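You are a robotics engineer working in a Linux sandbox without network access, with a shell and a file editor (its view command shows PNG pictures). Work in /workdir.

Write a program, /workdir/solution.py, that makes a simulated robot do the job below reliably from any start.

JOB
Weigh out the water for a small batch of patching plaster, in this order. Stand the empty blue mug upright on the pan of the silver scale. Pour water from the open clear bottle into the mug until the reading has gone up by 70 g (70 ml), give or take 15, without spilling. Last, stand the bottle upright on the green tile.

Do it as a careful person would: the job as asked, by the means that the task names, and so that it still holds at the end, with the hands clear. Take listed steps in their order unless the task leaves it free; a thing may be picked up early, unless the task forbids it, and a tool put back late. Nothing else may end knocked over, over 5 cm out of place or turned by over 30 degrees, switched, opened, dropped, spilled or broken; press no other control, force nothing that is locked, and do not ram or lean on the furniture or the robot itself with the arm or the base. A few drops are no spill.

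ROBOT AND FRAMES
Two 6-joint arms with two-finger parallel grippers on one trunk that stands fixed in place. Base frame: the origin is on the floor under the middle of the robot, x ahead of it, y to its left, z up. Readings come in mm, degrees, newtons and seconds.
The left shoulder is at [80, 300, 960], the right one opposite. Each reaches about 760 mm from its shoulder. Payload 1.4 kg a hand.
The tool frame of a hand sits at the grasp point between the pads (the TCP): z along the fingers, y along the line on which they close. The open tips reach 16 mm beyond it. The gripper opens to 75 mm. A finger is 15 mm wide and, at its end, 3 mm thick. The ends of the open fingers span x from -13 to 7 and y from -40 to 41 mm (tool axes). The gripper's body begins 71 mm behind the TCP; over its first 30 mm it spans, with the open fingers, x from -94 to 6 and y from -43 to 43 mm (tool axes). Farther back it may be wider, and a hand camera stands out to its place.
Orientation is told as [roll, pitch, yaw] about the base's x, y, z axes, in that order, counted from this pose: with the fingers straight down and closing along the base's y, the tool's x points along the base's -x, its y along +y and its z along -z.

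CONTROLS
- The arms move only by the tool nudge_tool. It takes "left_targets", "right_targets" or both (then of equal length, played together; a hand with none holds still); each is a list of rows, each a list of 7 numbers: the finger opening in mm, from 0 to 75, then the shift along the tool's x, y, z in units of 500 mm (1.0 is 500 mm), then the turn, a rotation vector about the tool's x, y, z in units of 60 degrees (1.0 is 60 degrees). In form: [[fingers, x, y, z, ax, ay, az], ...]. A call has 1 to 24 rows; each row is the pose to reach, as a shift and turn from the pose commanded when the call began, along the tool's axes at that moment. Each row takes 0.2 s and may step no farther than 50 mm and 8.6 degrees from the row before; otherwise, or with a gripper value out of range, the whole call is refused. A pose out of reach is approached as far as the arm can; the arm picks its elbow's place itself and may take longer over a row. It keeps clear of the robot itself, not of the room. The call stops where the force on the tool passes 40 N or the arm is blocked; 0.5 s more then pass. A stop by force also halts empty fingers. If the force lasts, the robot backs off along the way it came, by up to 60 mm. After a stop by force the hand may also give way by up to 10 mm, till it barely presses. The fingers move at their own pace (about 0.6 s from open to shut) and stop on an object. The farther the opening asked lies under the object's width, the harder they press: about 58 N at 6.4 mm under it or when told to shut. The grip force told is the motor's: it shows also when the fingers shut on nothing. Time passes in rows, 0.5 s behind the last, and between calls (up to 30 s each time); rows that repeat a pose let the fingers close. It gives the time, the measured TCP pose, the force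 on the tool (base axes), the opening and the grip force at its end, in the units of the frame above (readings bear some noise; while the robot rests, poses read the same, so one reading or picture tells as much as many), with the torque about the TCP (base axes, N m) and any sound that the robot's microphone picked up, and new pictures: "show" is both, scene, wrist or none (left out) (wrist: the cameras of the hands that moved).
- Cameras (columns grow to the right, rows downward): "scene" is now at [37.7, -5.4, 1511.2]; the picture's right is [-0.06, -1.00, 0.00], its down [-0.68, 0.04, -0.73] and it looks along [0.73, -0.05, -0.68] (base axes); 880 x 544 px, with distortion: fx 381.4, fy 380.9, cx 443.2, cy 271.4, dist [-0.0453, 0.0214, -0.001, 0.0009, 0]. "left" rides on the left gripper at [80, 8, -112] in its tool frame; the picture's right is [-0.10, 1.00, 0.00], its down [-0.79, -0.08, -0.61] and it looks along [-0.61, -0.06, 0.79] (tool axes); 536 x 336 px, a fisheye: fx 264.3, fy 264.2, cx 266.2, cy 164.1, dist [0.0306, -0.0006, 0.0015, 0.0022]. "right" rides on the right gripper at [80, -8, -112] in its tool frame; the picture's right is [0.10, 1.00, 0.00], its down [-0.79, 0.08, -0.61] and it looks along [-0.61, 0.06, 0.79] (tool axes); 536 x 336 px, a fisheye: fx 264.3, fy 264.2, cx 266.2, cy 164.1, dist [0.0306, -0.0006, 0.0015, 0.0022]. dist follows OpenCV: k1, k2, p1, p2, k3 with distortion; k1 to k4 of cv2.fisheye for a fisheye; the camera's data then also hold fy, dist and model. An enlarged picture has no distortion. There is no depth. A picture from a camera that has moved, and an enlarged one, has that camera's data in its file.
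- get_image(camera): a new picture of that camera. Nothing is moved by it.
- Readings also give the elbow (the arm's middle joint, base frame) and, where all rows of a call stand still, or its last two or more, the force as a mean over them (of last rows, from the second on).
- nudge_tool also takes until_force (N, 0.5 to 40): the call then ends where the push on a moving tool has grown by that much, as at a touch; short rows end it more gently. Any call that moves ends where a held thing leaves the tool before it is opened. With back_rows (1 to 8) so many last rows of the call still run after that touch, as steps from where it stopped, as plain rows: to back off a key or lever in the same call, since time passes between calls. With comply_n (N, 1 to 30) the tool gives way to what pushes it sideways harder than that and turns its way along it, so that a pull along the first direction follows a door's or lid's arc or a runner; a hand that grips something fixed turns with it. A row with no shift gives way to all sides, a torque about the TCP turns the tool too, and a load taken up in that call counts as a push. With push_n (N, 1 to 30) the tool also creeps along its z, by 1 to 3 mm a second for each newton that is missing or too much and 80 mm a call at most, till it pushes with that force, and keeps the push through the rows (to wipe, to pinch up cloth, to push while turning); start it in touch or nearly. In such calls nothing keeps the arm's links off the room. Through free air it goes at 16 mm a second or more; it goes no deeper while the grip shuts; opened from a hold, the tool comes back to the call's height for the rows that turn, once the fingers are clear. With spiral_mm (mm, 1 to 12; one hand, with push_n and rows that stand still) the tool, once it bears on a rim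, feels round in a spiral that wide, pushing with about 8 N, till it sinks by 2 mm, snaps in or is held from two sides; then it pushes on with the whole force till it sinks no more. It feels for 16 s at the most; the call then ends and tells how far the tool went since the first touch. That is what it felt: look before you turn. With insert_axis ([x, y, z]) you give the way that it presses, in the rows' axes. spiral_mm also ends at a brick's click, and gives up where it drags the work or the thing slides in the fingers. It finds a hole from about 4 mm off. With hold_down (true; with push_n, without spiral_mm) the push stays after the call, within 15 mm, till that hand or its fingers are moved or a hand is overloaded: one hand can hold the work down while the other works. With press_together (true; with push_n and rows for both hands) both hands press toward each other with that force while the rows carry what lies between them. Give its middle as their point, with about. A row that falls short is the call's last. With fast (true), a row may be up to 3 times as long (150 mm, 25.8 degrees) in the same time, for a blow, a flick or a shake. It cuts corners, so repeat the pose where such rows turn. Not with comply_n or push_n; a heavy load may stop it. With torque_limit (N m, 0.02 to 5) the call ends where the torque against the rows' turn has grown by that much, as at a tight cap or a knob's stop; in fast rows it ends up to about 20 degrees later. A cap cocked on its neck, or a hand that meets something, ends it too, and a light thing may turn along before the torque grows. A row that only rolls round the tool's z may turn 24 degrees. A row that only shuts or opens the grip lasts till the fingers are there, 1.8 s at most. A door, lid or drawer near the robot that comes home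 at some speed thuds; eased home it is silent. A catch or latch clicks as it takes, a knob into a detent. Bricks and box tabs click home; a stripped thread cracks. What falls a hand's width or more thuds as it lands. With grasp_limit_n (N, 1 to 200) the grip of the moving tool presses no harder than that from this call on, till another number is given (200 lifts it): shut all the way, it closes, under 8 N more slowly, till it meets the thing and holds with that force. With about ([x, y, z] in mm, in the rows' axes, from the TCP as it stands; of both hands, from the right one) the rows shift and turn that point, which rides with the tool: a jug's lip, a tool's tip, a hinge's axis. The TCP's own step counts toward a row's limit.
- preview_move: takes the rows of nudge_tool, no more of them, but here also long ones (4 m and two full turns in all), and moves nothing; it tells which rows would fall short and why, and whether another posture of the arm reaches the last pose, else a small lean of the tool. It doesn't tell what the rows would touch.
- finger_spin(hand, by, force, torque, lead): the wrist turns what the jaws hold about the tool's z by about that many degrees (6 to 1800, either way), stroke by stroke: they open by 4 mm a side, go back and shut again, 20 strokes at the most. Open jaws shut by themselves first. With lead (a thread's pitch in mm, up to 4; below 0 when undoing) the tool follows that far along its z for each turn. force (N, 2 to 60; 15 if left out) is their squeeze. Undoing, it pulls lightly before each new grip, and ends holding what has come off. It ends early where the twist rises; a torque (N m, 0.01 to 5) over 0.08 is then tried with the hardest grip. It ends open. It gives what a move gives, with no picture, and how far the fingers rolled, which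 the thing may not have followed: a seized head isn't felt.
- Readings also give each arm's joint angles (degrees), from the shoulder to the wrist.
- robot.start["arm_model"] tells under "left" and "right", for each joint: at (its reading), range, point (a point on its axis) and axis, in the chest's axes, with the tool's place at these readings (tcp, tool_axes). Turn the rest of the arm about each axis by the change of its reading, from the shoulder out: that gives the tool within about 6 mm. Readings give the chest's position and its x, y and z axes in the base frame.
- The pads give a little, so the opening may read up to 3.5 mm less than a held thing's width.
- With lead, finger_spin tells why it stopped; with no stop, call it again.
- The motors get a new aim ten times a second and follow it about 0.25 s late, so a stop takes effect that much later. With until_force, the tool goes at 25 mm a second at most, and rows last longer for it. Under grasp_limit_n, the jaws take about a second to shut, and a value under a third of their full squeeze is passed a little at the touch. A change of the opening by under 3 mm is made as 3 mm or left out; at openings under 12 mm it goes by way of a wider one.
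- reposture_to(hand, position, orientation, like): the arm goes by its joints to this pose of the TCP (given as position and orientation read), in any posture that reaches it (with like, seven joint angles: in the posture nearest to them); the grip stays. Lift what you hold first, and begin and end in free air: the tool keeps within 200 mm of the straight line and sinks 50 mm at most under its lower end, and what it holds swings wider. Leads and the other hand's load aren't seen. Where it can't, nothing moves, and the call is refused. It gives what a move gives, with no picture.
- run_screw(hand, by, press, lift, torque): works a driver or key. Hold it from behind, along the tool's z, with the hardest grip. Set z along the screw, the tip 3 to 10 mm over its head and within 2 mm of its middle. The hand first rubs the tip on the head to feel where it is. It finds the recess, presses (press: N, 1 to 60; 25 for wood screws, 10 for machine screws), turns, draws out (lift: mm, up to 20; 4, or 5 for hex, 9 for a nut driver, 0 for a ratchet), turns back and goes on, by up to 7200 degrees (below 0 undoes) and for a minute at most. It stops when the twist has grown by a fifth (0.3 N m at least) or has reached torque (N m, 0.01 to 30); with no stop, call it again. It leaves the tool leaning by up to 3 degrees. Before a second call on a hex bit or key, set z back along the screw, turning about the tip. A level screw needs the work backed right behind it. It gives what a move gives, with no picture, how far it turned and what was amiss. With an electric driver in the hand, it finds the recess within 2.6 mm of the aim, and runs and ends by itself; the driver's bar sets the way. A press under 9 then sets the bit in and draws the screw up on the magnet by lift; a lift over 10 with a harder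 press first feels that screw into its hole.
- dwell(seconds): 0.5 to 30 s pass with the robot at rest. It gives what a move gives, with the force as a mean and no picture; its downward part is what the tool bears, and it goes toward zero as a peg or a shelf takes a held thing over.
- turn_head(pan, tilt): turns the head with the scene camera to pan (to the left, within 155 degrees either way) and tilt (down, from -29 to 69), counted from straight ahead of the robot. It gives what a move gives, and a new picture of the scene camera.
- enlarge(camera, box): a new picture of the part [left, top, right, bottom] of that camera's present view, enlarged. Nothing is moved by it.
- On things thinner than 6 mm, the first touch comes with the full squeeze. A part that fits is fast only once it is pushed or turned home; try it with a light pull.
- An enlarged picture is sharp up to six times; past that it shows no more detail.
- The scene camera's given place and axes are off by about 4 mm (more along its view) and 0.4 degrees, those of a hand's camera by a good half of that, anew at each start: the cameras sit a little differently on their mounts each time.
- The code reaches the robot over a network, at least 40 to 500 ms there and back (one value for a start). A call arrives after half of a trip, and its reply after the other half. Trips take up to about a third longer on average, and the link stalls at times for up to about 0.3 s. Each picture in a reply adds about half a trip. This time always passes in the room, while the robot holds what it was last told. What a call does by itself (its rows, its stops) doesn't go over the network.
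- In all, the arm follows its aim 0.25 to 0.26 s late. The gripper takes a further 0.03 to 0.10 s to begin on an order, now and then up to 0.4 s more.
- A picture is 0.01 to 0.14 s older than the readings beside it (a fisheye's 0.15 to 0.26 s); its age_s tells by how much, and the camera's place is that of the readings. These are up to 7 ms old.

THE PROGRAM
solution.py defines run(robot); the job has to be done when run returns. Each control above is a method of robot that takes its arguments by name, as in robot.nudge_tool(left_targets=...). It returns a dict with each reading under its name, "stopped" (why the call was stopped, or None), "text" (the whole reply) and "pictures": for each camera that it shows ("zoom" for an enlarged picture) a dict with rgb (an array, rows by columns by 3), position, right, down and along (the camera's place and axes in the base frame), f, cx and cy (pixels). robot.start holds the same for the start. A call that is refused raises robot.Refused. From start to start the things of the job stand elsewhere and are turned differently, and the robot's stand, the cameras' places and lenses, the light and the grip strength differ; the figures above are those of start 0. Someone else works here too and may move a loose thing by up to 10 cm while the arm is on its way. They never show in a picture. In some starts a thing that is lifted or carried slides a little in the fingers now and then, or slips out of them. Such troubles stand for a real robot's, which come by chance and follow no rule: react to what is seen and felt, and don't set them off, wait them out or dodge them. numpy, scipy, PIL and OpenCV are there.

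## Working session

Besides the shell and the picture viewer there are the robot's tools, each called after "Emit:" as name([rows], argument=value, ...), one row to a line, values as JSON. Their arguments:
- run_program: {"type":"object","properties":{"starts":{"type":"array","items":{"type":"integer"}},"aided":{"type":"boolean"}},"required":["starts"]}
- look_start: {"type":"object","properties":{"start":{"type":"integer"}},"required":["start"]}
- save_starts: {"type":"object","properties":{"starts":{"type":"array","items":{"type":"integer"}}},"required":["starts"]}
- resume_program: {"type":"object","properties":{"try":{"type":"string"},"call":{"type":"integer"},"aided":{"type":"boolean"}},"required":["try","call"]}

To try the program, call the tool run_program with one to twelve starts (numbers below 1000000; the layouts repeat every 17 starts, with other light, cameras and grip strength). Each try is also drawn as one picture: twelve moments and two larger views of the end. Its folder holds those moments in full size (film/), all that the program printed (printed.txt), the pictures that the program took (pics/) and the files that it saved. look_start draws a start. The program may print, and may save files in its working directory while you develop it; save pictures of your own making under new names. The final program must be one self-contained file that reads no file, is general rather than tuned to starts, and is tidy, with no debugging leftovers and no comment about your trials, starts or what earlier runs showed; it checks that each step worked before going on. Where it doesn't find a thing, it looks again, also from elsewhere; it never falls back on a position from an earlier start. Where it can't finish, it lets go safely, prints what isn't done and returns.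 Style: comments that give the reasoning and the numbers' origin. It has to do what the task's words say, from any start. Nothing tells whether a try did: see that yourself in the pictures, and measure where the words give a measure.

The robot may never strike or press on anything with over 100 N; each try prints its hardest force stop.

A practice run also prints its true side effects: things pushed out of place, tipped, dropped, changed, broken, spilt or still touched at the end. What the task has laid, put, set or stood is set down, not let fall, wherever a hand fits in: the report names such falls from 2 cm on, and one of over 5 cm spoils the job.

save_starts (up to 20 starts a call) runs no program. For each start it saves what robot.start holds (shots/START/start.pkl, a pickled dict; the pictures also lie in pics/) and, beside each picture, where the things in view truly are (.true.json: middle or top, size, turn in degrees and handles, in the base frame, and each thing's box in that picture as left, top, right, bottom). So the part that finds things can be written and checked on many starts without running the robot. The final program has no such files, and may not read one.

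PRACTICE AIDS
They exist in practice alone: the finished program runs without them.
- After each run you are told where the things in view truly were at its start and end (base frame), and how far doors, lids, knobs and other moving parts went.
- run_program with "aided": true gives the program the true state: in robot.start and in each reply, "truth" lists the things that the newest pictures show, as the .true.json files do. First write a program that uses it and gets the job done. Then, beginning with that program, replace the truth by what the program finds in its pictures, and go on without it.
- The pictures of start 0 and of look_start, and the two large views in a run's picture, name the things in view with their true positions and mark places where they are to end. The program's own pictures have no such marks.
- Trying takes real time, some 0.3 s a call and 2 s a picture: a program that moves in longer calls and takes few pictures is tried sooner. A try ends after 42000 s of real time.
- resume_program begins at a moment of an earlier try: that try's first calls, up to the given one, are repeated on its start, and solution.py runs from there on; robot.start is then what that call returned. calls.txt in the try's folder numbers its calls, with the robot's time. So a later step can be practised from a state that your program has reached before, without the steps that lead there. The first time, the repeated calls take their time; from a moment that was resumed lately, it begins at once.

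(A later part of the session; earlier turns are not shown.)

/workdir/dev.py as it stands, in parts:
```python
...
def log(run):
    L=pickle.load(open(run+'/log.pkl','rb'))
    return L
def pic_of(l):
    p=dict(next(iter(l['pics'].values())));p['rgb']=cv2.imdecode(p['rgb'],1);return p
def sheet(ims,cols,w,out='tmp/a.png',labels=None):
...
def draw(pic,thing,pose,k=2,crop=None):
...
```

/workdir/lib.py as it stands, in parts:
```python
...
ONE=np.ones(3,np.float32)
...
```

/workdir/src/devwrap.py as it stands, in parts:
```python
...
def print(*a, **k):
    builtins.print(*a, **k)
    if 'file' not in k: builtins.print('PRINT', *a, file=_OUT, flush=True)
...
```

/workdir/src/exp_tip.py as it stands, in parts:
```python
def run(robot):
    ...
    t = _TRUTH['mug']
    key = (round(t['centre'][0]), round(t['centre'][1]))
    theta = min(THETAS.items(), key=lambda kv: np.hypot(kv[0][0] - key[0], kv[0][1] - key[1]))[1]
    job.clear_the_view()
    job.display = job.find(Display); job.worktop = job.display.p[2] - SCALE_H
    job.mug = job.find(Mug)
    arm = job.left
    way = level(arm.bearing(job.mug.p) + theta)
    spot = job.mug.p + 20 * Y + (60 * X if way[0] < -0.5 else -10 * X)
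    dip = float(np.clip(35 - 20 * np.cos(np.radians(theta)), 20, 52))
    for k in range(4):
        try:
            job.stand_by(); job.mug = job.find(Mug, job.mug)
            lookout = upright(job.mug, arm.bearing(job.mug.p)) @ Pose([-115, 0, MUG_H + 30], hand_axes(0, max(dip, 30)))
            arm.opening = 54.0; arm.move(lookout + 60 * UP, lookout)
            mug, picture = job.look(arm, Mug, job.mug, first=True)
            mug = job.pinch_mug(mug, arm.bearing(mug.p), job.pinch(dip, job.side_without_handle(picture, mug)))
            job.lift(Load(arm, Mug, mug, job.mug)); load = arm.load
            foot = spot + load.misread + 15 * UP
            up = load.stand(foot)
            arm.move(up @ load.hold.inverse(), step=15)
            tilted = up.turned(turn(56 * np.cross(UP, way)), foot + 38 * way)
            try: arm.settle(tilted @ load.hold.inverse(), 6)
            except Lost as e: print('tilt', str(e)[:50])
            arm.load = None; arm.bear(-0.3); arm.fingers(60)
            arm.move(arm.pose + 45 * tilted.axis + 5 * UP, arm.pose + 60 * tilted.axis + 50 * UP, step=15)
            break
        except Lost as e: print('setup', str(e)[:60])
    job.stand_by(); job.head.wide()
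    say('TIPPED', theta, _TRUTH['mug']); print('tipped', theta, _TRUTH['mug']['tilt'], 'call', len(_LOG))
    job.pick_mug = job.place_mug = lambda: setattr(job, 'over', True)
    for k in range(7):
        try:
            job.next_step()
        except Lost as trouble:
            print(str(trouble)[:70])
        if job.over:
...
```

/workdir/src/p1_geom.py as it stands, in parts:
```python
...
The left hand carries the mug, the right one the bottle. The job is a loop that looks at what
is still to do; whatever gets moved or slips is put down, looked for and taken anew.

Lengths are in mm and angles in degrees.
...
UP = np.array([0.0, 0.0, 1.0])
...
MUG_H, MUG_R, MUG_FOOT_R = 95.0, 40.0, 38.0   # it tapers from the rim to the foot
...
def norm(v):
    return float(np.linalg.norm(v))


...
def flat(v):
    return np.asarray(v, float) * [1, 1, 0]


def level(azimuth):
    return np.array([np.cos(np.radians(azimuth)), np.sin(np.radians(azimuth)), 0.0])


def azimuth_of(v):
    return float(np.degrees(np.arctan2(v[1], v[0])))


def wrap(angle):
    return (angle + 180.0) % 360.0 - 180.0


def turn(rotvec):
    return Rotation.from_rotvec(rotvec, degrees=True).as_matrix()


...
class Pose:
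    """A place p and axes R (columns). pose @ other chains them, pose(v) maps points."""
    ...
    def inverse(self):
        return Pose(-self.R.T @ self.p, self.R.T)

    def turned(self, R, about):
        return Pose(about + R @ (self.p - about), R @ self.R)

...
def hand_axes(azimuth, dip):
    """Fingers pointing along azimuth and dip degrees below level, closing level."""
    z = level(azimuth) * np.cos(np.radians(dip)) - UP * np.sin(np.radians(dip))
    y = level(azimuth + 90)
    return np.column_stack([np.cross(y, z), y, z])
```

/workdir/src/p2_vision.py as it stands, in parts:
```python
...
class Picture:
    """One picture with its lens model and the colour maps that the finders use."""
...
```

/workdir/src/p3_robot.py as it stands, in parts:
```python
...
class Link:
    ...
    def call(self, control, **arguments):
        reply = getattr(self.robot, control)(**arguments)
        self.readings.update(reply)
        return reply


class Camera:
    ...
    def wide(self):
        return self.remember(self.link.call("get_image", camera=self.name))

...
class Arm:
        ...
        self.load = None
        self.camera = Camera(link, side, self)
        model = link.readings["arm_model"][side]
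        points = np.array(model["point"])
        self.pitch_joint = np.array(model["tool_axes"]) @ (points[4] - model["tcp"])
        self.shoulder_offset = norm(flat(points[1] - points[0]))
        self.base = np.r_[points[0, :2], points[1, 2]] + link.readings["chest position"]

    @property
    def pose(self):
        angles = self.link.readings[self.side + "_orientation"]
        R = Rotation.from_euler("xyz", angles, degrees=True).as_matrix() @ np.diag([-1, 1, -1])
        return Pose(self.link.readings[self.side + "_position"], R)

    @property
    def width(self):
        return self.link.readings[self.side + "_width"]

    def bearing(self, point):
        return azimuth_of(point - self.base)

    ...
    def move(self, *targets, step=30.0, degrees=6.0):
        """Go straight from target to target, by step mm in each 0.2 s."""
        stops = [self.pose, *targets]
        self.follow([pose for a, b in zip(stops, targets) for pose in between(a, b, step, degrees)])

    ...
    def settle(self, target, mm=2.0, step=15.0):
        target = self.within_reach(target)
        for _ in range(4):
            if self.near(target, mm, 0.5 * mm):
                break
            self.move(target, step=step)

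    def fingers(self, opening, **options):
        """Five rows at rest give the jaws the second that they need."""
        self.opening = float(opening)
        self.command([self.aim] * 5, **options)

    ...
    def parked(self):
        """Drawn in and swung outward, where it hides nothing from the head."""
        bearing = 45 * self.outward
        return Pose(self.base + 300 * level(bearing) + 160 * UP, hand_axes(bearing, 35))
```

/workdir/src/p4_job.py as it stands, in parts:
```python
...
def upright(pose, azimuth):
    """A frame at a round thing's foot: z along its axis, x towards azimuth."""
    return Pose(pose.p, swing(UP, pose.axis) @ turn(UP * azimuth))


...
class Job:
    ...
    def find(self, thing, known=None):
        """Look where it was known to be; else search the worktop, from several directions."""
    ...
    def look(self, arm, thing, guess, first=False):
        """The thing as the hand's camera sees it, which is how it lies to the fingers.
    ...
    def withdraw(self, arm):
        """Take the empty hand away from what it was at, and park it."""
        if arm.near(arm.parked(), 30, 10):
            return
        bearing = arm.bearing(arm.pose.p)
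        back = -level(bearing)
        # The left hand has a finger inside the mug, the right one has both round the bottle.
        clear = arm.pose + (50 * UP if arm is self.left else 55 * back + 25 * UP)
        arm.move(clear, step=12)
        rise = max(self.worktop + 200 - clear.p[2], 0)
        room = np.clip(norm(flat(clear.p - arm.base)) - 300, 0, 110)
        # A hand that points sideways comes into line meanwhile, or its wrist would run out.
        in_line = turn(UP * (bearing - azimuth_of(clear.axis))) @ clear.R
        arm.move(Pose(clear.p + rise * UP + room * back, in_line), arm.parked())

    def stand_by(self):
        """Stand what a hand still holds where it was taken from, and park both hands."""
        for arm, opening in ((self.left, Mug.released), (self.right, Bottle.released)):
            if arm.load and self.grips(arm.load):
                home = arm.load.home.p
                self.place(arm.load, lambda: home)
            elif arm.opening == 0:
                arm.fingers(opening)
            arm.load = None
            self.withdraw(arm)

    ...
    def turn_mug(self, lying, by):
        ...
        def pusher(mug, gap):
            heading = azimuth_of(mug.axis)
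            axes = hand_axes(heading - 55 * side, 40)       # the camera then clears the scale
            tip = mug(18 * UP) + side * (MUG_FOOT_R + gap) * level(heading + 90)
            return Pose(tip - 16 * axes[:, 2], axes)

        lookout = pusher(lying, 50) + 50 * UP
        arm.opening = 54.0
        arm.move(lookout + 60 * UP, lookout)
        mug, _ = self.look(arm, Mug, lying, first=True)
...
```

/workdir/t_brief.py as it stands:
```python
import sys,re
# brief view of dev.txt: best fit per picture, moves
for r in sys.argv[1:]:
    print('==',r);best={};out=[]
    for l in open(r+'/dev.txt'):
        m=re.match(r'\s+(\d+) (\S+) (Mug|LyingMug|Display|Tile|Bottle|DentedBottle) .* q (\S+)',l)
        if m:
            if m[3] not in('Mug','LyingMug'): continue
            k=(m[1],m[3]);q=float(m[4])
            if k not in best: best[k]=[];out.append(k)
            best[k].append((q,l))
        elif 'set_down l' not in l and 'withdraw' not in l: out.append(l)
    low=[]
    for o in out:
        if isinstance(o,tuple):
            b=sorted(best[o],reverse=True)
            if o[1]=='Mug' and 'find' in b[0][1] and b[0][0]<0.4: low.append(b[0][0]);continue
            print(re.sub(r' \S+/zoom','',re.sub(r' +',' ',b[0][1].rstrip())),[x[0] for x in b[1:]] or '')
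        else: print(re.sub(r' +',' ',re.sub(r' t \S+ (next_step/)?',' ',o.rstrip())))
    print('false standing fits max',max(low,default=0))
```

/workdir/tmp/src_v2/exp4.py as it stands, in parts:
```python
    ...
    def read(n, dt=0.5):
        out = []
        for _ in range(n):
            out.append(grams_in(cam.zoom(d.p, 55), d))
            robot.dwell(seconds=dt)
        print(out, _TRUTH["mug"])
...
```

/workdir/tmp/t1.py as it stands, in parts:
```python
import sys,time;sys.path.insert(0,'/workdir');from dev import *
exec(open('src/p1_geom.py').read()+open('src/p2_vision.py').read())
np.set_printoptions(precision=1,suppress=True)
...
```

```bash
cd /workdir && python - <<'E'
s=open('src/p4_job.py').read()
old=s[s.index("        bearing = arm.bearing(arm.pose.p)\n        back = -level(bearing)"):s.index("    def stand_by")]
new='''        bearing = arm.bearing(arm.pose.p)
        back = -level(bearing)
        # The left hand has a finger inside the mug, the right one has both round the bottle.
        clear = arm.pose + (50 * UP if arm is self.left else 55 * back + 25 * UP)
        # Rising bends the wrist by up to 25 degrees more, and it ends at 88.
        unbend = turn(-max(arm.wrist_pitch - 60, 0) * level(bearing + 90))
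        clear = clear.turned(unbend, clear.p)
        arm.move(clear, step=12)
        rise = max(self.worktop + 200 - clear.p[2], 0)
        room = np.clip(norm(flat(clear.p - arm.base)) - 300, 0, 110)
        arm.move(clear + rise * UP + room * back, arm.parked())

'''
s=s.replace(old,new)
s=s.replace('''            axes = hand_axes(heading - 55 * side, 40)       # the camera then clears the scale
            tip = mug(18 * UP) + side * (MUG_FOOT_R + gap) * level(heading + 90)
''','''            tip = mug(18 * UP) + side * (MUG_FOOT_R + gap) * level(heading + 90)
            # Slanting at the flank as far as the wrist allows, and so steep that the camera
            # clears the scale.
            slant = np.clip(wrap(heading - 55 * side - arm.bearing(tip)), -35, 35)
            axes = hand_axes(arm.bearing(tip) + slant, 40)
''')
open('src/p4_job.py','w').write(s)
s=open('src/p3_robot.py').read()
s=s.replace('''    def bearing(self, point):''','''    @property
    def wrist_pitch(self):
        return self.link.readings[self.side + "_joint angles"][4]

    def bearing(self, point):''')
open('src/p3_robot.py','w').write(s)

s=open('src/exp_tip.py').read()
a=s.index("    spot = job.mug.p");b=s.index("    job.stand_by(); job.head.wide()")
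s=s[:a]+'''    for k in range(4):
        try:
            job.stand_by(); job.mug = job.find(Mug, job.mug)
            if _TRUTH['mug']['tilt'] > 45: break
            lookout = upright(job.mug, arm.bearing(job.mug.p)) @ Pose([-115, 0, MUG_H + 30], hand_axes(0, 30))
            arm.opening = 54.0; arm.move(lookout + 60 * UP, lookout)
            mug, picture = job.look(arm, Mug, job.mug, first=True)
            arm.fingers(0)
            ax = hand_axes(azimuth_of(way) * 0.7, 20)
            at = Pose(mug(82 * UP) - 75 * way - 16 * ax[:, 2], ax)
            arm.settle(at, 3)
            rows = [(arm.aim.inverse() @ (arm.aim + d * way + h * UP)).p / 500 for d, h in ((75 + 10 * k, 5), (95 + 10 * k, 10), (95 + 10 * k, 10))]
            arm.link.call('nudge_tool', left_targets=[[0, *r.tolist(), 0, 0, 0] for r in rows], fast=True)
            arm.aim = arm.aim + (95 + 10 * k) * way + 10 * UP
            job.stand_by(); job.head.wide()
            if _TRUTH['mug']['tilt'] > 45: break
        except Lost as e: print('setup', str(e)[:60])
'''+s[b:]
open('src/exp_tip.py','w').write(s)
E
./build.sh src/exp_tip.py
grep -hE "withdraw/move l" runs/023_*/dev.txt | sed -E 's/.*q \[ *//; s/\]//' | awk '{print $2}' | sort -n | tail -3;  grep -hE "set_down/fingers" runs/023_*/dev.txt | sed -E 's/.*q \[ *//; s/\]//' | awk '{print $2}' | sort -n | tail -3
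```

```text
50.
53.
53.
35.
39.
41.
```

Emit:
run_program(starts=[4,9,16,10], aided=true)

```text
start 4: the program ran to its end; ended at 386 s after 307 calls; force stops 0; side effects: mug blue tipped; picture: runs/031_start4/film.png
truly, at the start (base frame, mm): mug middle [556.0, 229.0, 942.0], turned 87.0 degrees; tint scale pan top [638.0, 14.0, 913.0], turned -90.0 degrees; water bottle middle [699.0, -151.0, 991.0], turned 20.0 degrees; wall tile middle [520.0, -176.0, 899.0], turned -90.0 degrees; water bottle cap middle [600.0, -286.0, 901.0], turned -90.0 degrees; small mixing paddle middle [597.0, -436.0, 908.0], turned -90.0 degrees; tint scale tare button middle [534.0, -41.0, 914.0], slid to -0.0 (shut 0.0, open 2.0); tint scale middle [620.0, 14.0, 904.0], turned -90.0 degrees; right worktop cabinet top drawer middle [744.0, -520.0, 774.0], slid to 0.0 (shut 0.0, open 439.0); middle worktop cabinet drawer middle [744.0, 85.0, 774.0], slid to 0.0 (shut 0.0, open 439.0)
truly, at the end (base frame, mm): mug middle [747.0, 165.0, 926.0], turned -4.0 degrees; tint scale pan top [638.0, 13.0, 913.0], turned -90.0 degrees; water bottle middle [699.0, -151.0, 991.0], turned 20.0 degrees; wall tile middle [520.0, -176.0, 899.0], turned -90.0 degrees; tint scale middle [620.0, 13.0, 904.0], turned -90.0 degrees; tint scale tare button middle [534.0, -42.0, 914.0], slid to -0.0 (shut 0.0, open 2.0); middle worktop cabinet drawer middle [744.0, 85.0, 774.0], slid to 0.0 (shut 0.0, open 439.0); backsplash sample middle [821.0, -16.0, 940.0], turned -90.0 degrees; filled drywall patch middle [850.0, 320.0, 901.0], turned -86.0 degrees; water bottle cap middle [600.0, -286.0, 901.0], turned -90.0 degrees; sleeved cable splice middle [990.0, 220.0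, 903.0], turned -84.0 degrees; moisture meter switch middle [1013.0, 34.0, 927.0], slid to 0.0 (shut 0.0, open 14.0); proud black screw middle [820.0, -260.0, 948.0], slid to 0.0 (shut 0.0, open 21.0); moisture meter middle [1022.0, 66.0, 909.0], turned -15.0 degrees; small mixing paddle middle [597.0, -436.0, 908.0], turned -90.0 degrees
truly, parts that move: tint scale tare button slides from 0 (shut) to 2 (open) mm: -0 at the start, -0 to -0 on the way, -0 at the end; right worktop cabinet top drawer slides from 0 (shut) to 439 (open) mm: 0 at the start, 0 to 0 on the way, 0 at the end; middle worktop cabinet drawer slides from 0 (shut) to 439 (open) mm: 0 at the start, 0 to 0 on the way, 0 at the end; moisture meter switch slides from 0 (shut) to 14 (open) mm: 0 at the start, 0 to 0 on the way, 0 at the end; proud black screw slides from 0 (shut) to 21 (open) mm: 0 at the start, 0 to 0 on the way, 0 at the end
tipped -40 83 call 40
the left hand can't get to the mug
the left hand can't get to the mug
the left hand can't get to the mug
the left hand can't get to the mug
the left hand can't get to the mug
the left hand can't get to the mug

start 9: the program ran to its end; ended at 436 s after 318 calls; force stops 0; side effects: mug blue tipped; picture: runs/031_start9/film.png
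truly, at the start (base frame, mm): mug middle [545.0, 260.0, 942.0], turned -173.0 degrees; tint scale pan top [638.0, 112.0, 913.0], turned -90.0 degrees; water bottle middle [724.0, -185.0, 991.0], turned 88.0 degrees; wall tile middle [529.0, -53.0, 899.0], turned 170.0 degrees; small mixing paddle middle [597.0, -338.0, 908.0], turned -90.0 degrees; water bottle cap middle [600.0, -188.0, 901.0], turned -90.0 degrees; tint scale tare button middle [534.0, 57.0, 914.0], slid to -0.0 (shut 0.0, open 2.0); tint scale middle [620.0, 112.0, 904.0], turned -90.0 degrees; right worktop cabinet top drawer middle [744.0, -520.0, 774.0], slid to 0.0 (shut 0.0, open 439.0); proud brass screw middle [820.0, -330.0, 948.0], slid to 0.0 (shut 0.0, open 21.0); proud black screw middle [820.0, -260.0, 948.0], slid to 0.0 (shut 0.0, open 21.0)
truly, at the end (base frame, mm): mug middle [723.0, 233.0, 932.0], turned -176.0 degrees; tint scale pan top [638.0, 112.0, 913.0], turned -90.0 degrees; water bottle middle [724.0, -185.0, 991.0], turned 88.0 degrees; wall tile middle [529.0, -53.0, 899.0], turned 170.0 degrees; tint scale middle [620.0, 112.0, 904.0], turned -90.0 degrees; tint scale tare button middle [534.0, 57.0, 914.0], slid to -0.0 (shut 0.0, open 2.0); backsplash sample middle [821.0, 82.0, 940.0], turned -91.0 degrees; middle worktop cabinet drawer middle [744.0, 85.0, 774.0], slid to 0.0 (shut 0.0, open 439.0); filled drywall patch middle [850.0, 320.0, 901.0], turned -86.0 degrees; sleeved cable splice middle [990.0, 220.0, 903.0], turned -84.0 degrees; water bottle cap middle [600.0, -188.0, 901.0], turned -90.0 degrees; moisture meter switch middle [1013.0, 34.0, 927.0], slid to 0.0 (shut 0.0, open 14.0); moisture meter middle [1022.0, 66.0, 909.0], turned -15.0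 degrees; small mixing paddle middle [597.0, -338.0, 908.0], turned -90.0 degrees; proud black screw middle [820.0, -260.0, 948.0], slid to 0.0 (shut 0.0, open 21.0)
truly, parts that move: tint scale tare button slides from 0 (shut) to 2 (open) mm: -0 at the start, -0 to -0 on the way, -0 at the end; right worktop cabinet top drawer slides from 0 (shut) to 439 (open) mm: 0 at the start, 0 to 0 on the way, 0 at the end; proud brass screw slides from 0 (shut) to 21 (open) mm: 0 at the start, 0 to 0 on the way, 0 at the end; proud black screw slides from 0 (shut) to 21 (open) mm: 0 at the start, 0 to 0 on the way, 0 at the end; middle worktop cabinet drawer slides from 0 (shut) to 439 (open) mm: 0 at the start, 0 to 0 on the way, 0 at the end; moisture meter switch slides from 0 (shut) to 14 (open) mm: 0 at the start, 0 to 0 on the way, 0 at the end; left worktop cabinet top drawer slides from 0 (shut) to 439 (open) mm: 0 at the start, 0 to 0 on the way, 0 at the end
tipped 0 70 call 37
the mug isn't to be seen on the worktop
the mug isn't where it was seen
the mug isn't to be seen on the worktop
the left hand can't get to the mug
the left hand can't get to the mug

start 16: the program ran to its end; ended at 155 s after 122 calls; force stops 0; side effects: none; picture: runs/031_start16/film.png
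truly, at the start (base frame, mm): mug middle [524.0, 227.0, 942.0], turned 90.0 degrees; tint scale pan top [593.0, 50.0, 913.0], turned -90.0 degrees; water bottle middle [572.0, -116.0, 991.0], turned 3.0 degrees; wall tile middle [420.0, -186.0, 899.0], turned 121.0 degrees; water bottle cap middle [555.0, -250.0, 901.0], turned -90.0 degrees; small mixing paddle middle [552.0, -400.0, 908.0], turned -90.0 degrees; tint scale tare button middle [489.0, -5.0, 914.0], slid to -0.0 (shut 0.0, open 2.0); tint scale middle [575.0, 50.0, 904.0], turned -90.0 degrees; middle worktop cabinet drawer middle [644.0, 85.0, 774.0], slid to 0.0 (shut 0.0, open 439.0); right worktop cabinet top drawer middle [644.0, -520.0, 774.0], slid to 0.0 (shut 0.0, open 439.0); proud brass screw middle [720.0, -330.0, 948.0], slid to 0.0 (shut 0.0, open 21.0); proud black screw middle [720.0, -260.0, 948.0], slid to 0.0 (shut 0.0, open 21.0); filled drywall patch middle [750.0, 320.0, 901.0], turned -86.0 degrees
truly, at the end (base frame, mm): mug middle [557.0, 289.0, 942.0], turned 126.0 degrees; tint scale pan top [593.0, 50.0, 913.0], turned -90.0 degrees; water bottle middle [572.0, -116.0, 991.0], turned 3.0 degrees; wall tile middle [420.0, -186.0, 899.0], turned 121.0 degrees; small mixing paddle middle [552.0, -400.0, 908.0], turned -90.0 degrees; water bottle cap middle [555.0, -250.0, 901.0], turned -90.0 degrees; cordless drill direction switch middle [684.0, -577.0, 927.0], slid to 0.0 (shut 0.0, open 14.0)
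truly, parts that move: tint scale tare button slides from 0 (shut) to 2 (open) mm: -0 at the start, -0 to -0 on the way, -0 at the end; middle worktop cabinet drawer slides from 0 (shut) to 439 (open) mm: 0 at the start, 0 to 0 on the way, 0 at the end; right worktop cabinet top drawer slides from 0 (shut) to 439 (open) mm: 0 at the start, 0 to 0 on the way, 0 at the end; proud brass screw slides from 0 (shut) to 21 (open) mm: 0 at the start, 0 to 0 on the way, 0 at the end; proud black screw slides from 0 (shut) to 21 (open) mm: 0 at the start, 0 to 0 on the way, 0 at the end; cordless drill direction switch slides from 0 (shut) to 14 (open) mm: 0 at the start, 0 to 0 on the way, 0 at the end; left worktop cabinet top drawer slides from 0 (shut) to 439 (open) mm: 0 at the start, 0 to 0 on the way, 0 at the end; yellow orbital sander switch slides from 0 (shut) to 14 (open) mm: -0 at the start, -0 to -0 on the way, -0 at the end
tipped 55 89 call 29
stands

start 10: the program ran to its end; ended at 149 s after 126 calls; force stops 0; side effects: none; picture: runs/031_start10/film.png
truly, at the start (base frame, mm): mug middle [564.0, 266.0, 942.0], turned -83.0 degrees; tint scale pan top [538.0, 0.0, 913.0], turned -90.0 degrees; water bottle middle [504.0, -151.0, 991.0], turned -141.0 degrees; wall tile middle [401.0, -257.0, 899.0], turned 87.0 degrees; water bottle cap middle [500.0, -300.0, 901.0], turned -90.0 degrees; small mixing paddle middle [497.0, -450.0, 908.0], turned -90.0 degrees; tint scale tare button middle [434.0, -55.0, 914.0], slid to -0.0 (shut 0.0, open 2.0); tint scale middle [520.0, 0.0, 904.0], turned -90.0 degrees; proud black screw middle [720.0, -360.0, 948.0], slid to 0.0 (shut 0.0, open 21.0); proud brass screw middle [720.0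, -430.0, 948.0], slid to 0.0 (shut 0.0, open 21.0)
truly, at the end (base frame, mm): mug middle [550.0, 273.0, 942.0], turned -130.0 degrees; tint scale pan top [538.0, 0.0, 913.0], turned -90.0 degrees; water bottle middle [504.0, -151.0, 991.0], turned -141.0 degrees; wall tile middle [401.0, -257.0, 899.0], turned 87.0 degrees; small mixing paddle middle [497.0, -450.0, 908.0], turned -90.0 degrees; water bottle cap middle [500.0, -300.0, 901.0], turned -90.0 degrees
truly, parts that move: tint scale tare button slides from 0 (shut) to 2 (open) mm: -0 at the start, -0 to -0 on the way, -0 at the end; proud black screw slides from 0 (shut) to 21 (open) mm: 0 at the start, 0 to 0 on the way, 0 at the end; proud brass screw slides from 0 (shut) to 21 (open) mm: 0 at the start, 0 to 0 on the way, 0 at the end; middle worktop cabinet drawer slides from 0 (shut) to 439 (open) mm: 0 at the start, 0 to 0 on the way, 0 at the end; left worktop cabinet top drawer slides from 0 (shut) to 439 (open) mm: 0 at the start, 0 to 0 on the way, 0 at the end; moisture meter switch slides from 0 (shut) to 14 (open) mm: 0 at the start, 0 to 0 on the way, 0 at the end; yellow orbital sander switch slides from 0 (shut) to 14 (open) mm: -0 at the start, -0 to -0 on the way, -0 at the end
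tipped -65 89 call 18
stands
```

```bash
cd /workdir; for s in 4 9; do echo == $s; python t_brief.py runs/031_start$s | awk '/TIPPED/{f=1} f' | sed -E 's/hand out of reach, approached as far as the arm can//; s/right_mug\///; s/pinch_mug\/approach\/settle/pm/' | cut -c1-135 | head -$([ $s = 4 ] && echo 30 || echo 22); done
```

```text
== 4
TIPPED -40 {'name': 'mug', 'centre': [730.0, 159.0, 928.0], 'size': [116.0, 78.0, 95.0], 'yaw': 22.0, 'tilt': 83, 'foot_top_z': [860.0,
PRINT tipped -40 83 call 40
 64 LyingMug [701.1 192.2 932.5] axis [ 25.2 -51.1] tilt 83.7 q 0.86 err [ 8.2 -5.6 0.5] truetilt (83, 22.0) [0.84, 0.84, 0.57, 0.57, 0
65 turn_mug/move l 24 [ 616.6 142.2 1037.9] F [ 4.2 -1.1 3. ] w 54.1 0.1 q [54. 39. 97. 6.]
66 turn_mug/move l 2 [618.7 141.6 991.2] F [ 7. -2.2 1.5] w 54.1 0.1 q [66. 29. 97. 6.]
 67 Mug [701.7 196.3 908.4] axis [ 25.4 -50.7] tilt 81.8 q 0.96 err [ 9. -1.2 -22. ] truetilt (83, 22.0) 
68 turn_mug/fingers l 5 [617.9 141.7 989.3] F [ 2.3 -1.1 0.2] w 0.0 34.7 q [66. 28. 97. 6.]
69 turn_mug/settle/move l 7 [644.8 152.2 936.1] F [-2.9 0.5 2. ] w 0.0 34.9 q [70. 17. 95. 4.]
70 turn_mug/settle/move l 2 [645.9 157. 920.5] F [ 3.5 -1.9 1.7] w 0.0 35.2 q [72. 15. 95. 4.]
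71 turn_mug/move l 19 [682.9 220.2 910.5] F [-15.8 -0.9 -2.6] w 0.0 34.9 q [ 34. 43. 60. -30.]
72 stand_by/fingers l 5 [683.4 220. 912.8] F [-1.8 -0.1 0.2] w 40.0 0.1 q [ 34. 43. 59. -30.]
 99 LyingMug [748.4 211.9 927.6] axis [ -3.2 -57.2] tilt 90.4 q 0.82 err [15.4 -4.4 -7.1] truetilt (89, -4.0) [0.82, 0.8, 0.64, 0.64, 0
100 move l 24 [ 615.2 120.8 1089.4] F [-9.6 8.5 -2.5] w 54.1 0.0 q [ 36. 38. 151. -62.]
101 move l 6 [ 642.1 95.7 1010.9] F [ 3.4 -3. 1.4] w 54.1 0.1 q [ 34. 28. 151. -67.]
 102 Mug [749.7 221.9 915.5] axis [ -1.3 -57.3] tilt 88.9 q 0.99 err [ 18.3 5.6 -17.9] truetilt (89, -4.0) 
103 pm/move l 6 [662.8 122.9 963.3] F [-7.8 6.4 0.7] w 54.1 0.0 q [ 35. 24. 149. -68.]
 104 Mug [749.7 221.7 916.5] axis [ -1.3 -57.3] tilt 88.6 q 0.90 err [ 18.2 5.4 -16.6] truetilt (89, -4.0) 
 105 Mug [749.8 221.7 916.5] axis [ -1.4 -57.3] tilt 88.5 q 0.91 err [ 18.2 5.4 -16.6] truetilt (89, -4.0) 
 106 Mug [749.8 221.6 916.5] axis [ -1.5 -57.3] tilt 88.5 q 0.91 err [ 18.2 5.3 -16.6] truetilt (89, -4.0) 
 107 Mug [749.7 221.7 916.4] axis [ -1.5 -57.3] tilt 88.5 q 0.90 err [ 18.1 5.4 -16.6] truetilt (89, -4.0) 
108 move l 5 [640. 93.9 961.5] F [-6.8 6. 0.2] w 54.1 0.0 q [ 35. 29. 151. -63.]
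PRINT the left hand can't get to the mug
 135 LyingMug [748.6 211.9 927.4] axis [ -3.1 -57.2] tilt 90.5 q 0.83 err [15.7 -4.3 -7.4] truetilt (89, -4.0) [0.83, 0.83, 0.71, 0.64,
136 move l 24 [ 617.6 119.9 1087.9] F [-4.3 3.8 -1.1] w 54.1 0.0 q [ 34. 38. 151. -63.]
137 move l 6 [ 644.4 96. 1013.6] F [-7.5 5.4 0.6] w 54.1 0.1 q [ 34. 27. 151. -68.]
 138 Mug [749.7 221.3 915.5] axis [ -1.4 -57.3] tilt 88.8 q 0.94 err [ 18.2 5. -17.9] truetilt (89, -4.0) 
139 pm/move l 6 [662.5 122.5 964.4] F [-1.8 0.9 0.9] w 54.1 0.0 q [ 36. 24. 149. -68.]
 140 Mug [749.5 221.9 916.4] axis [ -1.4 -57.3] tilt 88.6 q 0.88 err [ 18. 5.6 -16.8] truetilt (89, -4.0) 
 141 Mug [749.4 221.8 916.4] axis [ -1.4 -57.3] tilt 88.5 q 0.89 err [ 17.9 5.6 -16.7] truetilt (89, -4.0) 
 142 Mug [749.3 221.9 916.4] axis [ -1.4 -57.3] tilt 88.5 q 0.88 err [ 17.8 5.6 -16.7] truetilt (89, -4.0) 
== 9
TIPPED 0 {'name': 'mug', 'centre': [693.0, 206.0, 943.0], 'size': [116.0, 78.0, 95.0], 'yaw': -132.0, 'tilt': 70, 'foot_top_z': [884.0,
PRINT tipped 0 70 call 37
 61 LyingMug [669.9 248. 929.6] axis [ 50.8 -26.3] tilt 86.8 q 0.35 err [ 8.5 4.4 -11.8] truetilt (70, -132.0) [0.35, 0.34, 0.34, 0.3, 
 62 LyingMug [681.4 231.1 942.4] axis [ 51.9 -24.3] tilt 89.7 q 0.31 err [ 20.9 -10.9 -1.5] truetilt (70, -132.0) [0.27, 0.26, 0.25, 0.
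 63 LyingMug [667. 258.5 920.7] axis [ 50.1 -27.5] tilt 85.7 q 0.37 err [ 5. 13.9 -19.8] truetilt (70, -132.0) [0.36, 0.36, 0.28, 0.26,
 64 LyingMug [695.9 252.3 930.4] axis [ 10. -56.4] tilt 91.9 q 0.29 err [ 0.7 -16.2 -15.2] truetilt (70, -132.0) [0.27, 0.27, 0.25, 0.2
 66 LyingMug [735.6 214.2 935.5] axis [-51.6 24.6] tilt 94.6 q 0.38 err [-10.6 12.8 -12.3] truetilt (70, -132.0) [0.38, 0.37, 0.37, 0.3
 67 LyingMug [649.4 236.7 930.9] axis [ 50.7 -26.6] tilt 88.2 q 0.28 err [-12.1 -7.2 -11.7] truetilt (70, -132.0) [0.27, 0.25, 0.25, 0.
 68 LyingMug [731.3 214.8 937.3] axis [-52.1 23.5] tilt 93.6 q 0.36 err [-15.4 12.5 -9.7] truetilt (70, -132.0) [0.35, 0.33, 0.3, 0.26,
 69 LyingMug [699.9 224. 942. ] axis [-42.7 -38.1] tilt 93.5 q 0.24 err [-39. -29.3 -4.9] truetilt (70, -132.0) [0.23, 0.23, 0.23, 0.22
 71 LyingMug [728.9 214.1 939.5] axis [-53.3 21. ] tilt 92.0 q 0.37 err [-18.8 9.7 -6.3] truetilt (70, -132.0) [0.37, 0.34, 0.28, 0.24,
 72 LyingMug [665.3 178.4 918.8] axis [42.3 38.5] tilt 86.6 q 0.30 err [ -3.2 -11.4 -22.4] truetilt (70, -132.0) [0.27, 0.26, 0.24, 0.2
 73 LyingMug [737.5 218.6 931.8] axis [-53.4 20.7] tilt 91.8 q 0.34 err [-10.2 13.9 -13.7] truetilt (70, -132.0) [0.33, 0.3, 0.3, 0.25,
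 74 LyingMug [704.6 252. 928.7] axis [ 3.3 -57.2] tilt 91.1 q 0.23 err [ 3.8 -17.2 -16.3] truetilt (70, -132.0) [0.23, 0.2, 0.19, 0.18,
 76 LyingMug [733.4 214.9 936.1] axis [-52.4 22.8] tilt 93.9 q 0.35 err [-13.5 12.1 -11.2] truetilt (70, -132.0) [0.35, 0.35, 0.33, 0.3
 77 LyingMug [668.2 164.8 929.4] axis [44.7 35.4] tilt 84.0 q 0.26 err [ 1.7 -27.6 -9.7] truetilt (70, -132.0) [0.24, 0.22, 0.22, 0.21,
 78 LyingMug [733.3 216.7 934.8] axis [-52.9 21.8] tilt 93.2 q 0.38 err [-14.1 13. -12. ] truetilt (70, -132.0) [0.38, 0.34, 0.3, 0.27,
 79 LyingMug [728.9 215. 938.4] axis [-52.9 21.8] tilt 93.2 q 0.35 err [-18.5 11.3 -8.4] truetilt (70, -132.0) [0.29, 0.26, 0.23, 0.22,
PRINT the mug isn't to be seen on the worktop
 103 LyingMug [670.2 248.5 929.1] axis [ 50.4 -27. ] tilt 86.0 q 0.36 err [ 8.5 4.3 -11.6] truetilt (70, -132.0) [0.34, 0.34, 0.34, 0.3
 104 LyingMug [650.8 233. 930.1] axis [ 52.6 -22.7] tilt 89.7 q 0.33 err [ -9.1 -7.6 -13.8] truetilt (70, -132.0) [0.29, 0.27, 0.27, 0.
 105 LyingMug [733.5 214.3 937.4] axis [-52.4 23. ] tilt 93.9 q 0.37 err [-13.4 11.5 -9.8] truetilt (70, -132.0) [0.34, 0.33, 0.31, 0.3
```

```bash
cd /workdir && python - <<'E'
from lib import *
ims=[];lab=[]
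for s in (4,9,16,10):
    L=log(f'runs/031_start{s}')
    ls=[l for l in L if any(f[0]=='LyingMug' for f in l.get('fits',[]))]
    for l in ([ls[0],ls[-1]] if s in (4,9) else ls[:2]):
        f=max(l['fits'],key=lambda f:f[3]);ims.append(draw(Picture(pic_of(l),ONE),LyingMug,Pose(f[1],f[2]),k=1));lab.append('s%d c%d q%.2f'%(s,l['n'],f[3]))
sheet(ims,4,340,'tmp/a.png',lab)
E
```

```text
(no output)
```

View /workdir/tmp/a.png

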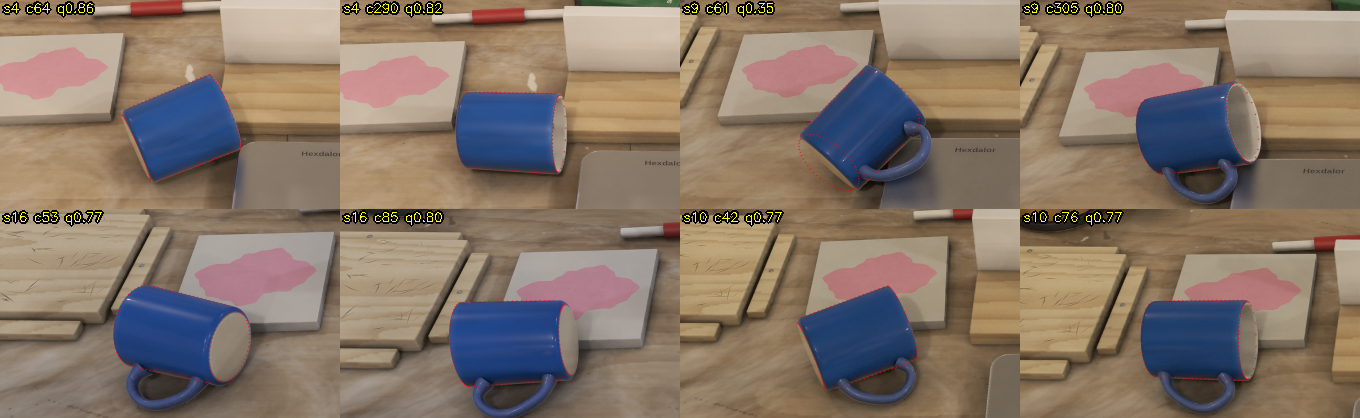

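```bash
cd /workdir && cat src/p[1-5]*.py > solution.py && python -m py_compile solution.py && awk 'length>100{print FILENAME": "FNR}' solution.py; wc -l solution.py; python - <<'E'
import ast,re,collections
s=open('/workdir/solution.py').read();t=ast.parse(s)
names=set()
for n in ast.walk(t):
    if isinstance(n,(ast.FunctionDef,ast.ClassDef)): names.add(n.name)
    elif isinstance(n,ast.Name) and isinstance(n.ctx,ast.Store): names.add(n.id)
    elif isinstance(n,ast.Attribute) and isinstance(n.ctx,ast.Store): names.add(n.attr)
print('used once:',[n for n in sorted(names) if len(re.findall(r'\b'+n+r'\b',s))<2])
E
grep -nE "open\(|truth|pickle|start [0-9]|trial|run [0-9]" solution.py; diff <(cat tmp/src_v2/p[1-5]*.py) solution.py | grep -c '^[<>]'; sed -n '/def withdraw/,/def clear_the_view/p;/def pinch_mug/,/the bottle$/p' src/p4_job.py
```

```text
1268 solution.py
used once: ['__add__', '__call__', '__matmul__', '__sub__']
143
    def withdraw(self, arm):
        """Take the empty hand away from what it was at, and park it."""
        if arm.near(arm.parked(), 30, 10):
            return
        bearing = arm.bearing(arm.pose.p)
        back = -level(bearing)
        # The left hand has a finger inside the mug, the right one has both round the bottle.
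        clear = arm.pose + (50 * UP if arm is self.left else 55 * back + 25 * UP)
        # Rising bends the wrist by up to 25 degrees more, and it ends at 88.
        unbend = turn(-max(arm.wrist_pitch - 60, 0) * level(bearing + 90))
        clear = clear.turned(unbend, clear.p)
        arm.move(clear, step=12)
        rise = max(self.worktop + 200 - clear.p[2], 0)
        room = np.clip(norm(flat(clear.p - arm.base)) - 300, 0, 110)
        arm.move(clear + rise * UP + room * back, arm.parked())

    def stand_by(self):
        """Stand what a hand still holds where it was taken from, and park both hands."""
        for arm, opening in ((self.left, Mug.released), (self.right, Bottle.released)):
            if arm.load and self.grips(arm.load):
                home = arm.load.home.p
                self.place(arm.load, lambda: home)
            elif arm.opening == 0:
                arm.fingers(opening)
            arm.load = None
            self.withdraw(arm)

    def clear_the_view(self):
    def pinch_mug(self, mug, azimuth, pinch):
        """Bring the open fingers round the wall, from over the rim; gives the mug's pose then."""
        stations = [(pinch + [-25, 0, 40], 4), (pinch, 2.5)]
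        return self.approach(self.left, Mug, mug, azimuth, stations)

    def pick_mug(self):
        arm = self.left
        # The steeper the hand, the deeper its hold. At the mug, 10 degrees are spared for the
        # readings' error; at the pan none, for there the mug may lean by as much as it lands.
        dip = np.clip(min(self.steepest_pinch(self.mug.p) - 10,
                          max(self.steepest_pinch(self.mug_spot()), 27)), 20, 40)
        lookout = (upright(self.mug, arm.bearing(self.mug.p))
                   @ Pose([-115, 0, MUG_H + 30], hand_axes(0, max(dip, 30))))
        arm.opening = 54.0
        arm.move(lookout + 60 * UP, lookout)
        mug, picture = self.look(arm, Mug, self.mug, first=True)
        pinch = self.pinch(dip, self.side_without_handle(picture, mug))
        mug = self.pinch_mug(mug, arm.bearing(mug.p), pinch)
        self.lift(Load(arm, Mug, mug, self.mug))

    def place_mug(self):
        def pan():
            self.display = self.keep_track(Display, self.display)
            return self.mug_spot() + self.left.load.misread

        self.place(self.left.load, pan)

    def turn_mug(self, lying, by):
        """Turn the lying mug with the shut fingers: its foot is pushed aside, round its rim."""
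        arm, side = self.left, np.sign(by)

        def pusher(mug, gap):
            heading = azimuth_of(mug.axis)
            tip = mug(18 * UP) + side * (MUG_FOOT_R + gap) * level(heading + 90)
            # Slanting at the flank as far as the wrist allows, and so steep that the camera
            # clears the scale.
            slant = np.clip(wrap(heading - 55 * side - arm.bearing(tip)), -35, 35)
            axes = hand_axes(arm.bearing(tip) + slant, 40)
            return Pose(tip - 16 * axes[:, 2], axes)

        lookout = pusher(lying, 50) + 50 * UP
        arm.opening = 54.0
        arm.move(lookout + 60 * UP, lookout)
        mug, _ = self.look(arm, Mug, lying, first=True)
        arm.fingers(0)
        arm.settle(pusher(mug, 20), 3)
        way = [mug.turned(turn(UP * angle), mug((MUG_H - 10) * UP))
               for angle in np.linspace(0, by, int(abs(by) / 4))]
        arm.move(*(pusher(pose, 0) for pose in way), pusher(way[-1], 25), step=10)

    def right_mug(self, lying):
        """Pinch the lying mug's upper wall with the hand rolled over, and stand it where it stood.

        The wrist bends far enough for that once the opening is turned 80 degrees from the arm.
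        """
        arm, heading = self.left, azimuth_of(lying.axis)
        turned = wrap(heading - arm.bearing(lying(MUG_H / 2 * UP)))
        if abs(turned) < 80:
            self.turn_mug(lying, np.copysign(105, turned) - turned)
            return
        # The hand comes from 20 degrees above, and the more along the axis, the more that points
        # at the robot. It then clears the worktop by 40 mm, and the scale by 20.
        side, dip = -np.sign(turned), np.clip(abs(turned) - 115, 33, 60)
        azimuth, pinch = heading + 70 * side, self.pinch(dip, side)
        lookout = upright(lying, azimuth) @ (pinch + [-80, 0, 45]) + 15 * UP
        arm.opening = 54.0
        arm.move(lookout + 80 * UP, lookout)
        mug, _ = self.look(arm, Mug, lying, first=True)
        try:
            load = Load(arm, Mug, self.pinch_mug(mug, azimuth, pinch), lying)
        except Lost:
            arm.move(arm.pose + 40 * mug.axis, step=12)     # a finger may be inside
            raise
        load.home = Pose((self.mug or Pose(self.pan)).p + load.misread)
        self.lift(load)
        self.place(load, lambda: load.home.p)

    # ------------------------------------------------------------ the bottle
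```

```bash
cd /workdir && python - <<'E'
s=open('src/p1_geom.py').read()
s=s.replace('''is still to do; whatever gets moved or slips is put down, looked for and taken anew.
''','''is still to do; whatever gets moved or slips is put down, looked for and taken anew, and a mug
that has landed on its side is stood up first.
''');open('src/p1_geom.py','w').write(s)
s=open('src/p4_job.py').read()
s=s.replace('''            # Slanting at the flank as far as the wrist allows, and so steep that the camera
            # clears the scale.
''','''            # The fingers face the flank as far as the wrist allows; their dip keeps the camera
            # 20 mm over the scale.
''');open('src/p4_job.py','w').write(s)
E
cat src/p[1-5]*.py > solution.py && python -m py_compile solution.py && awk 'length>100{print FNR}' solution.py; cp solution.py tmp/final_v3.py; mkdir -p tmp/src_v3; cp src/p*.py tmp/src_v3/
```

```text
(no output)
```

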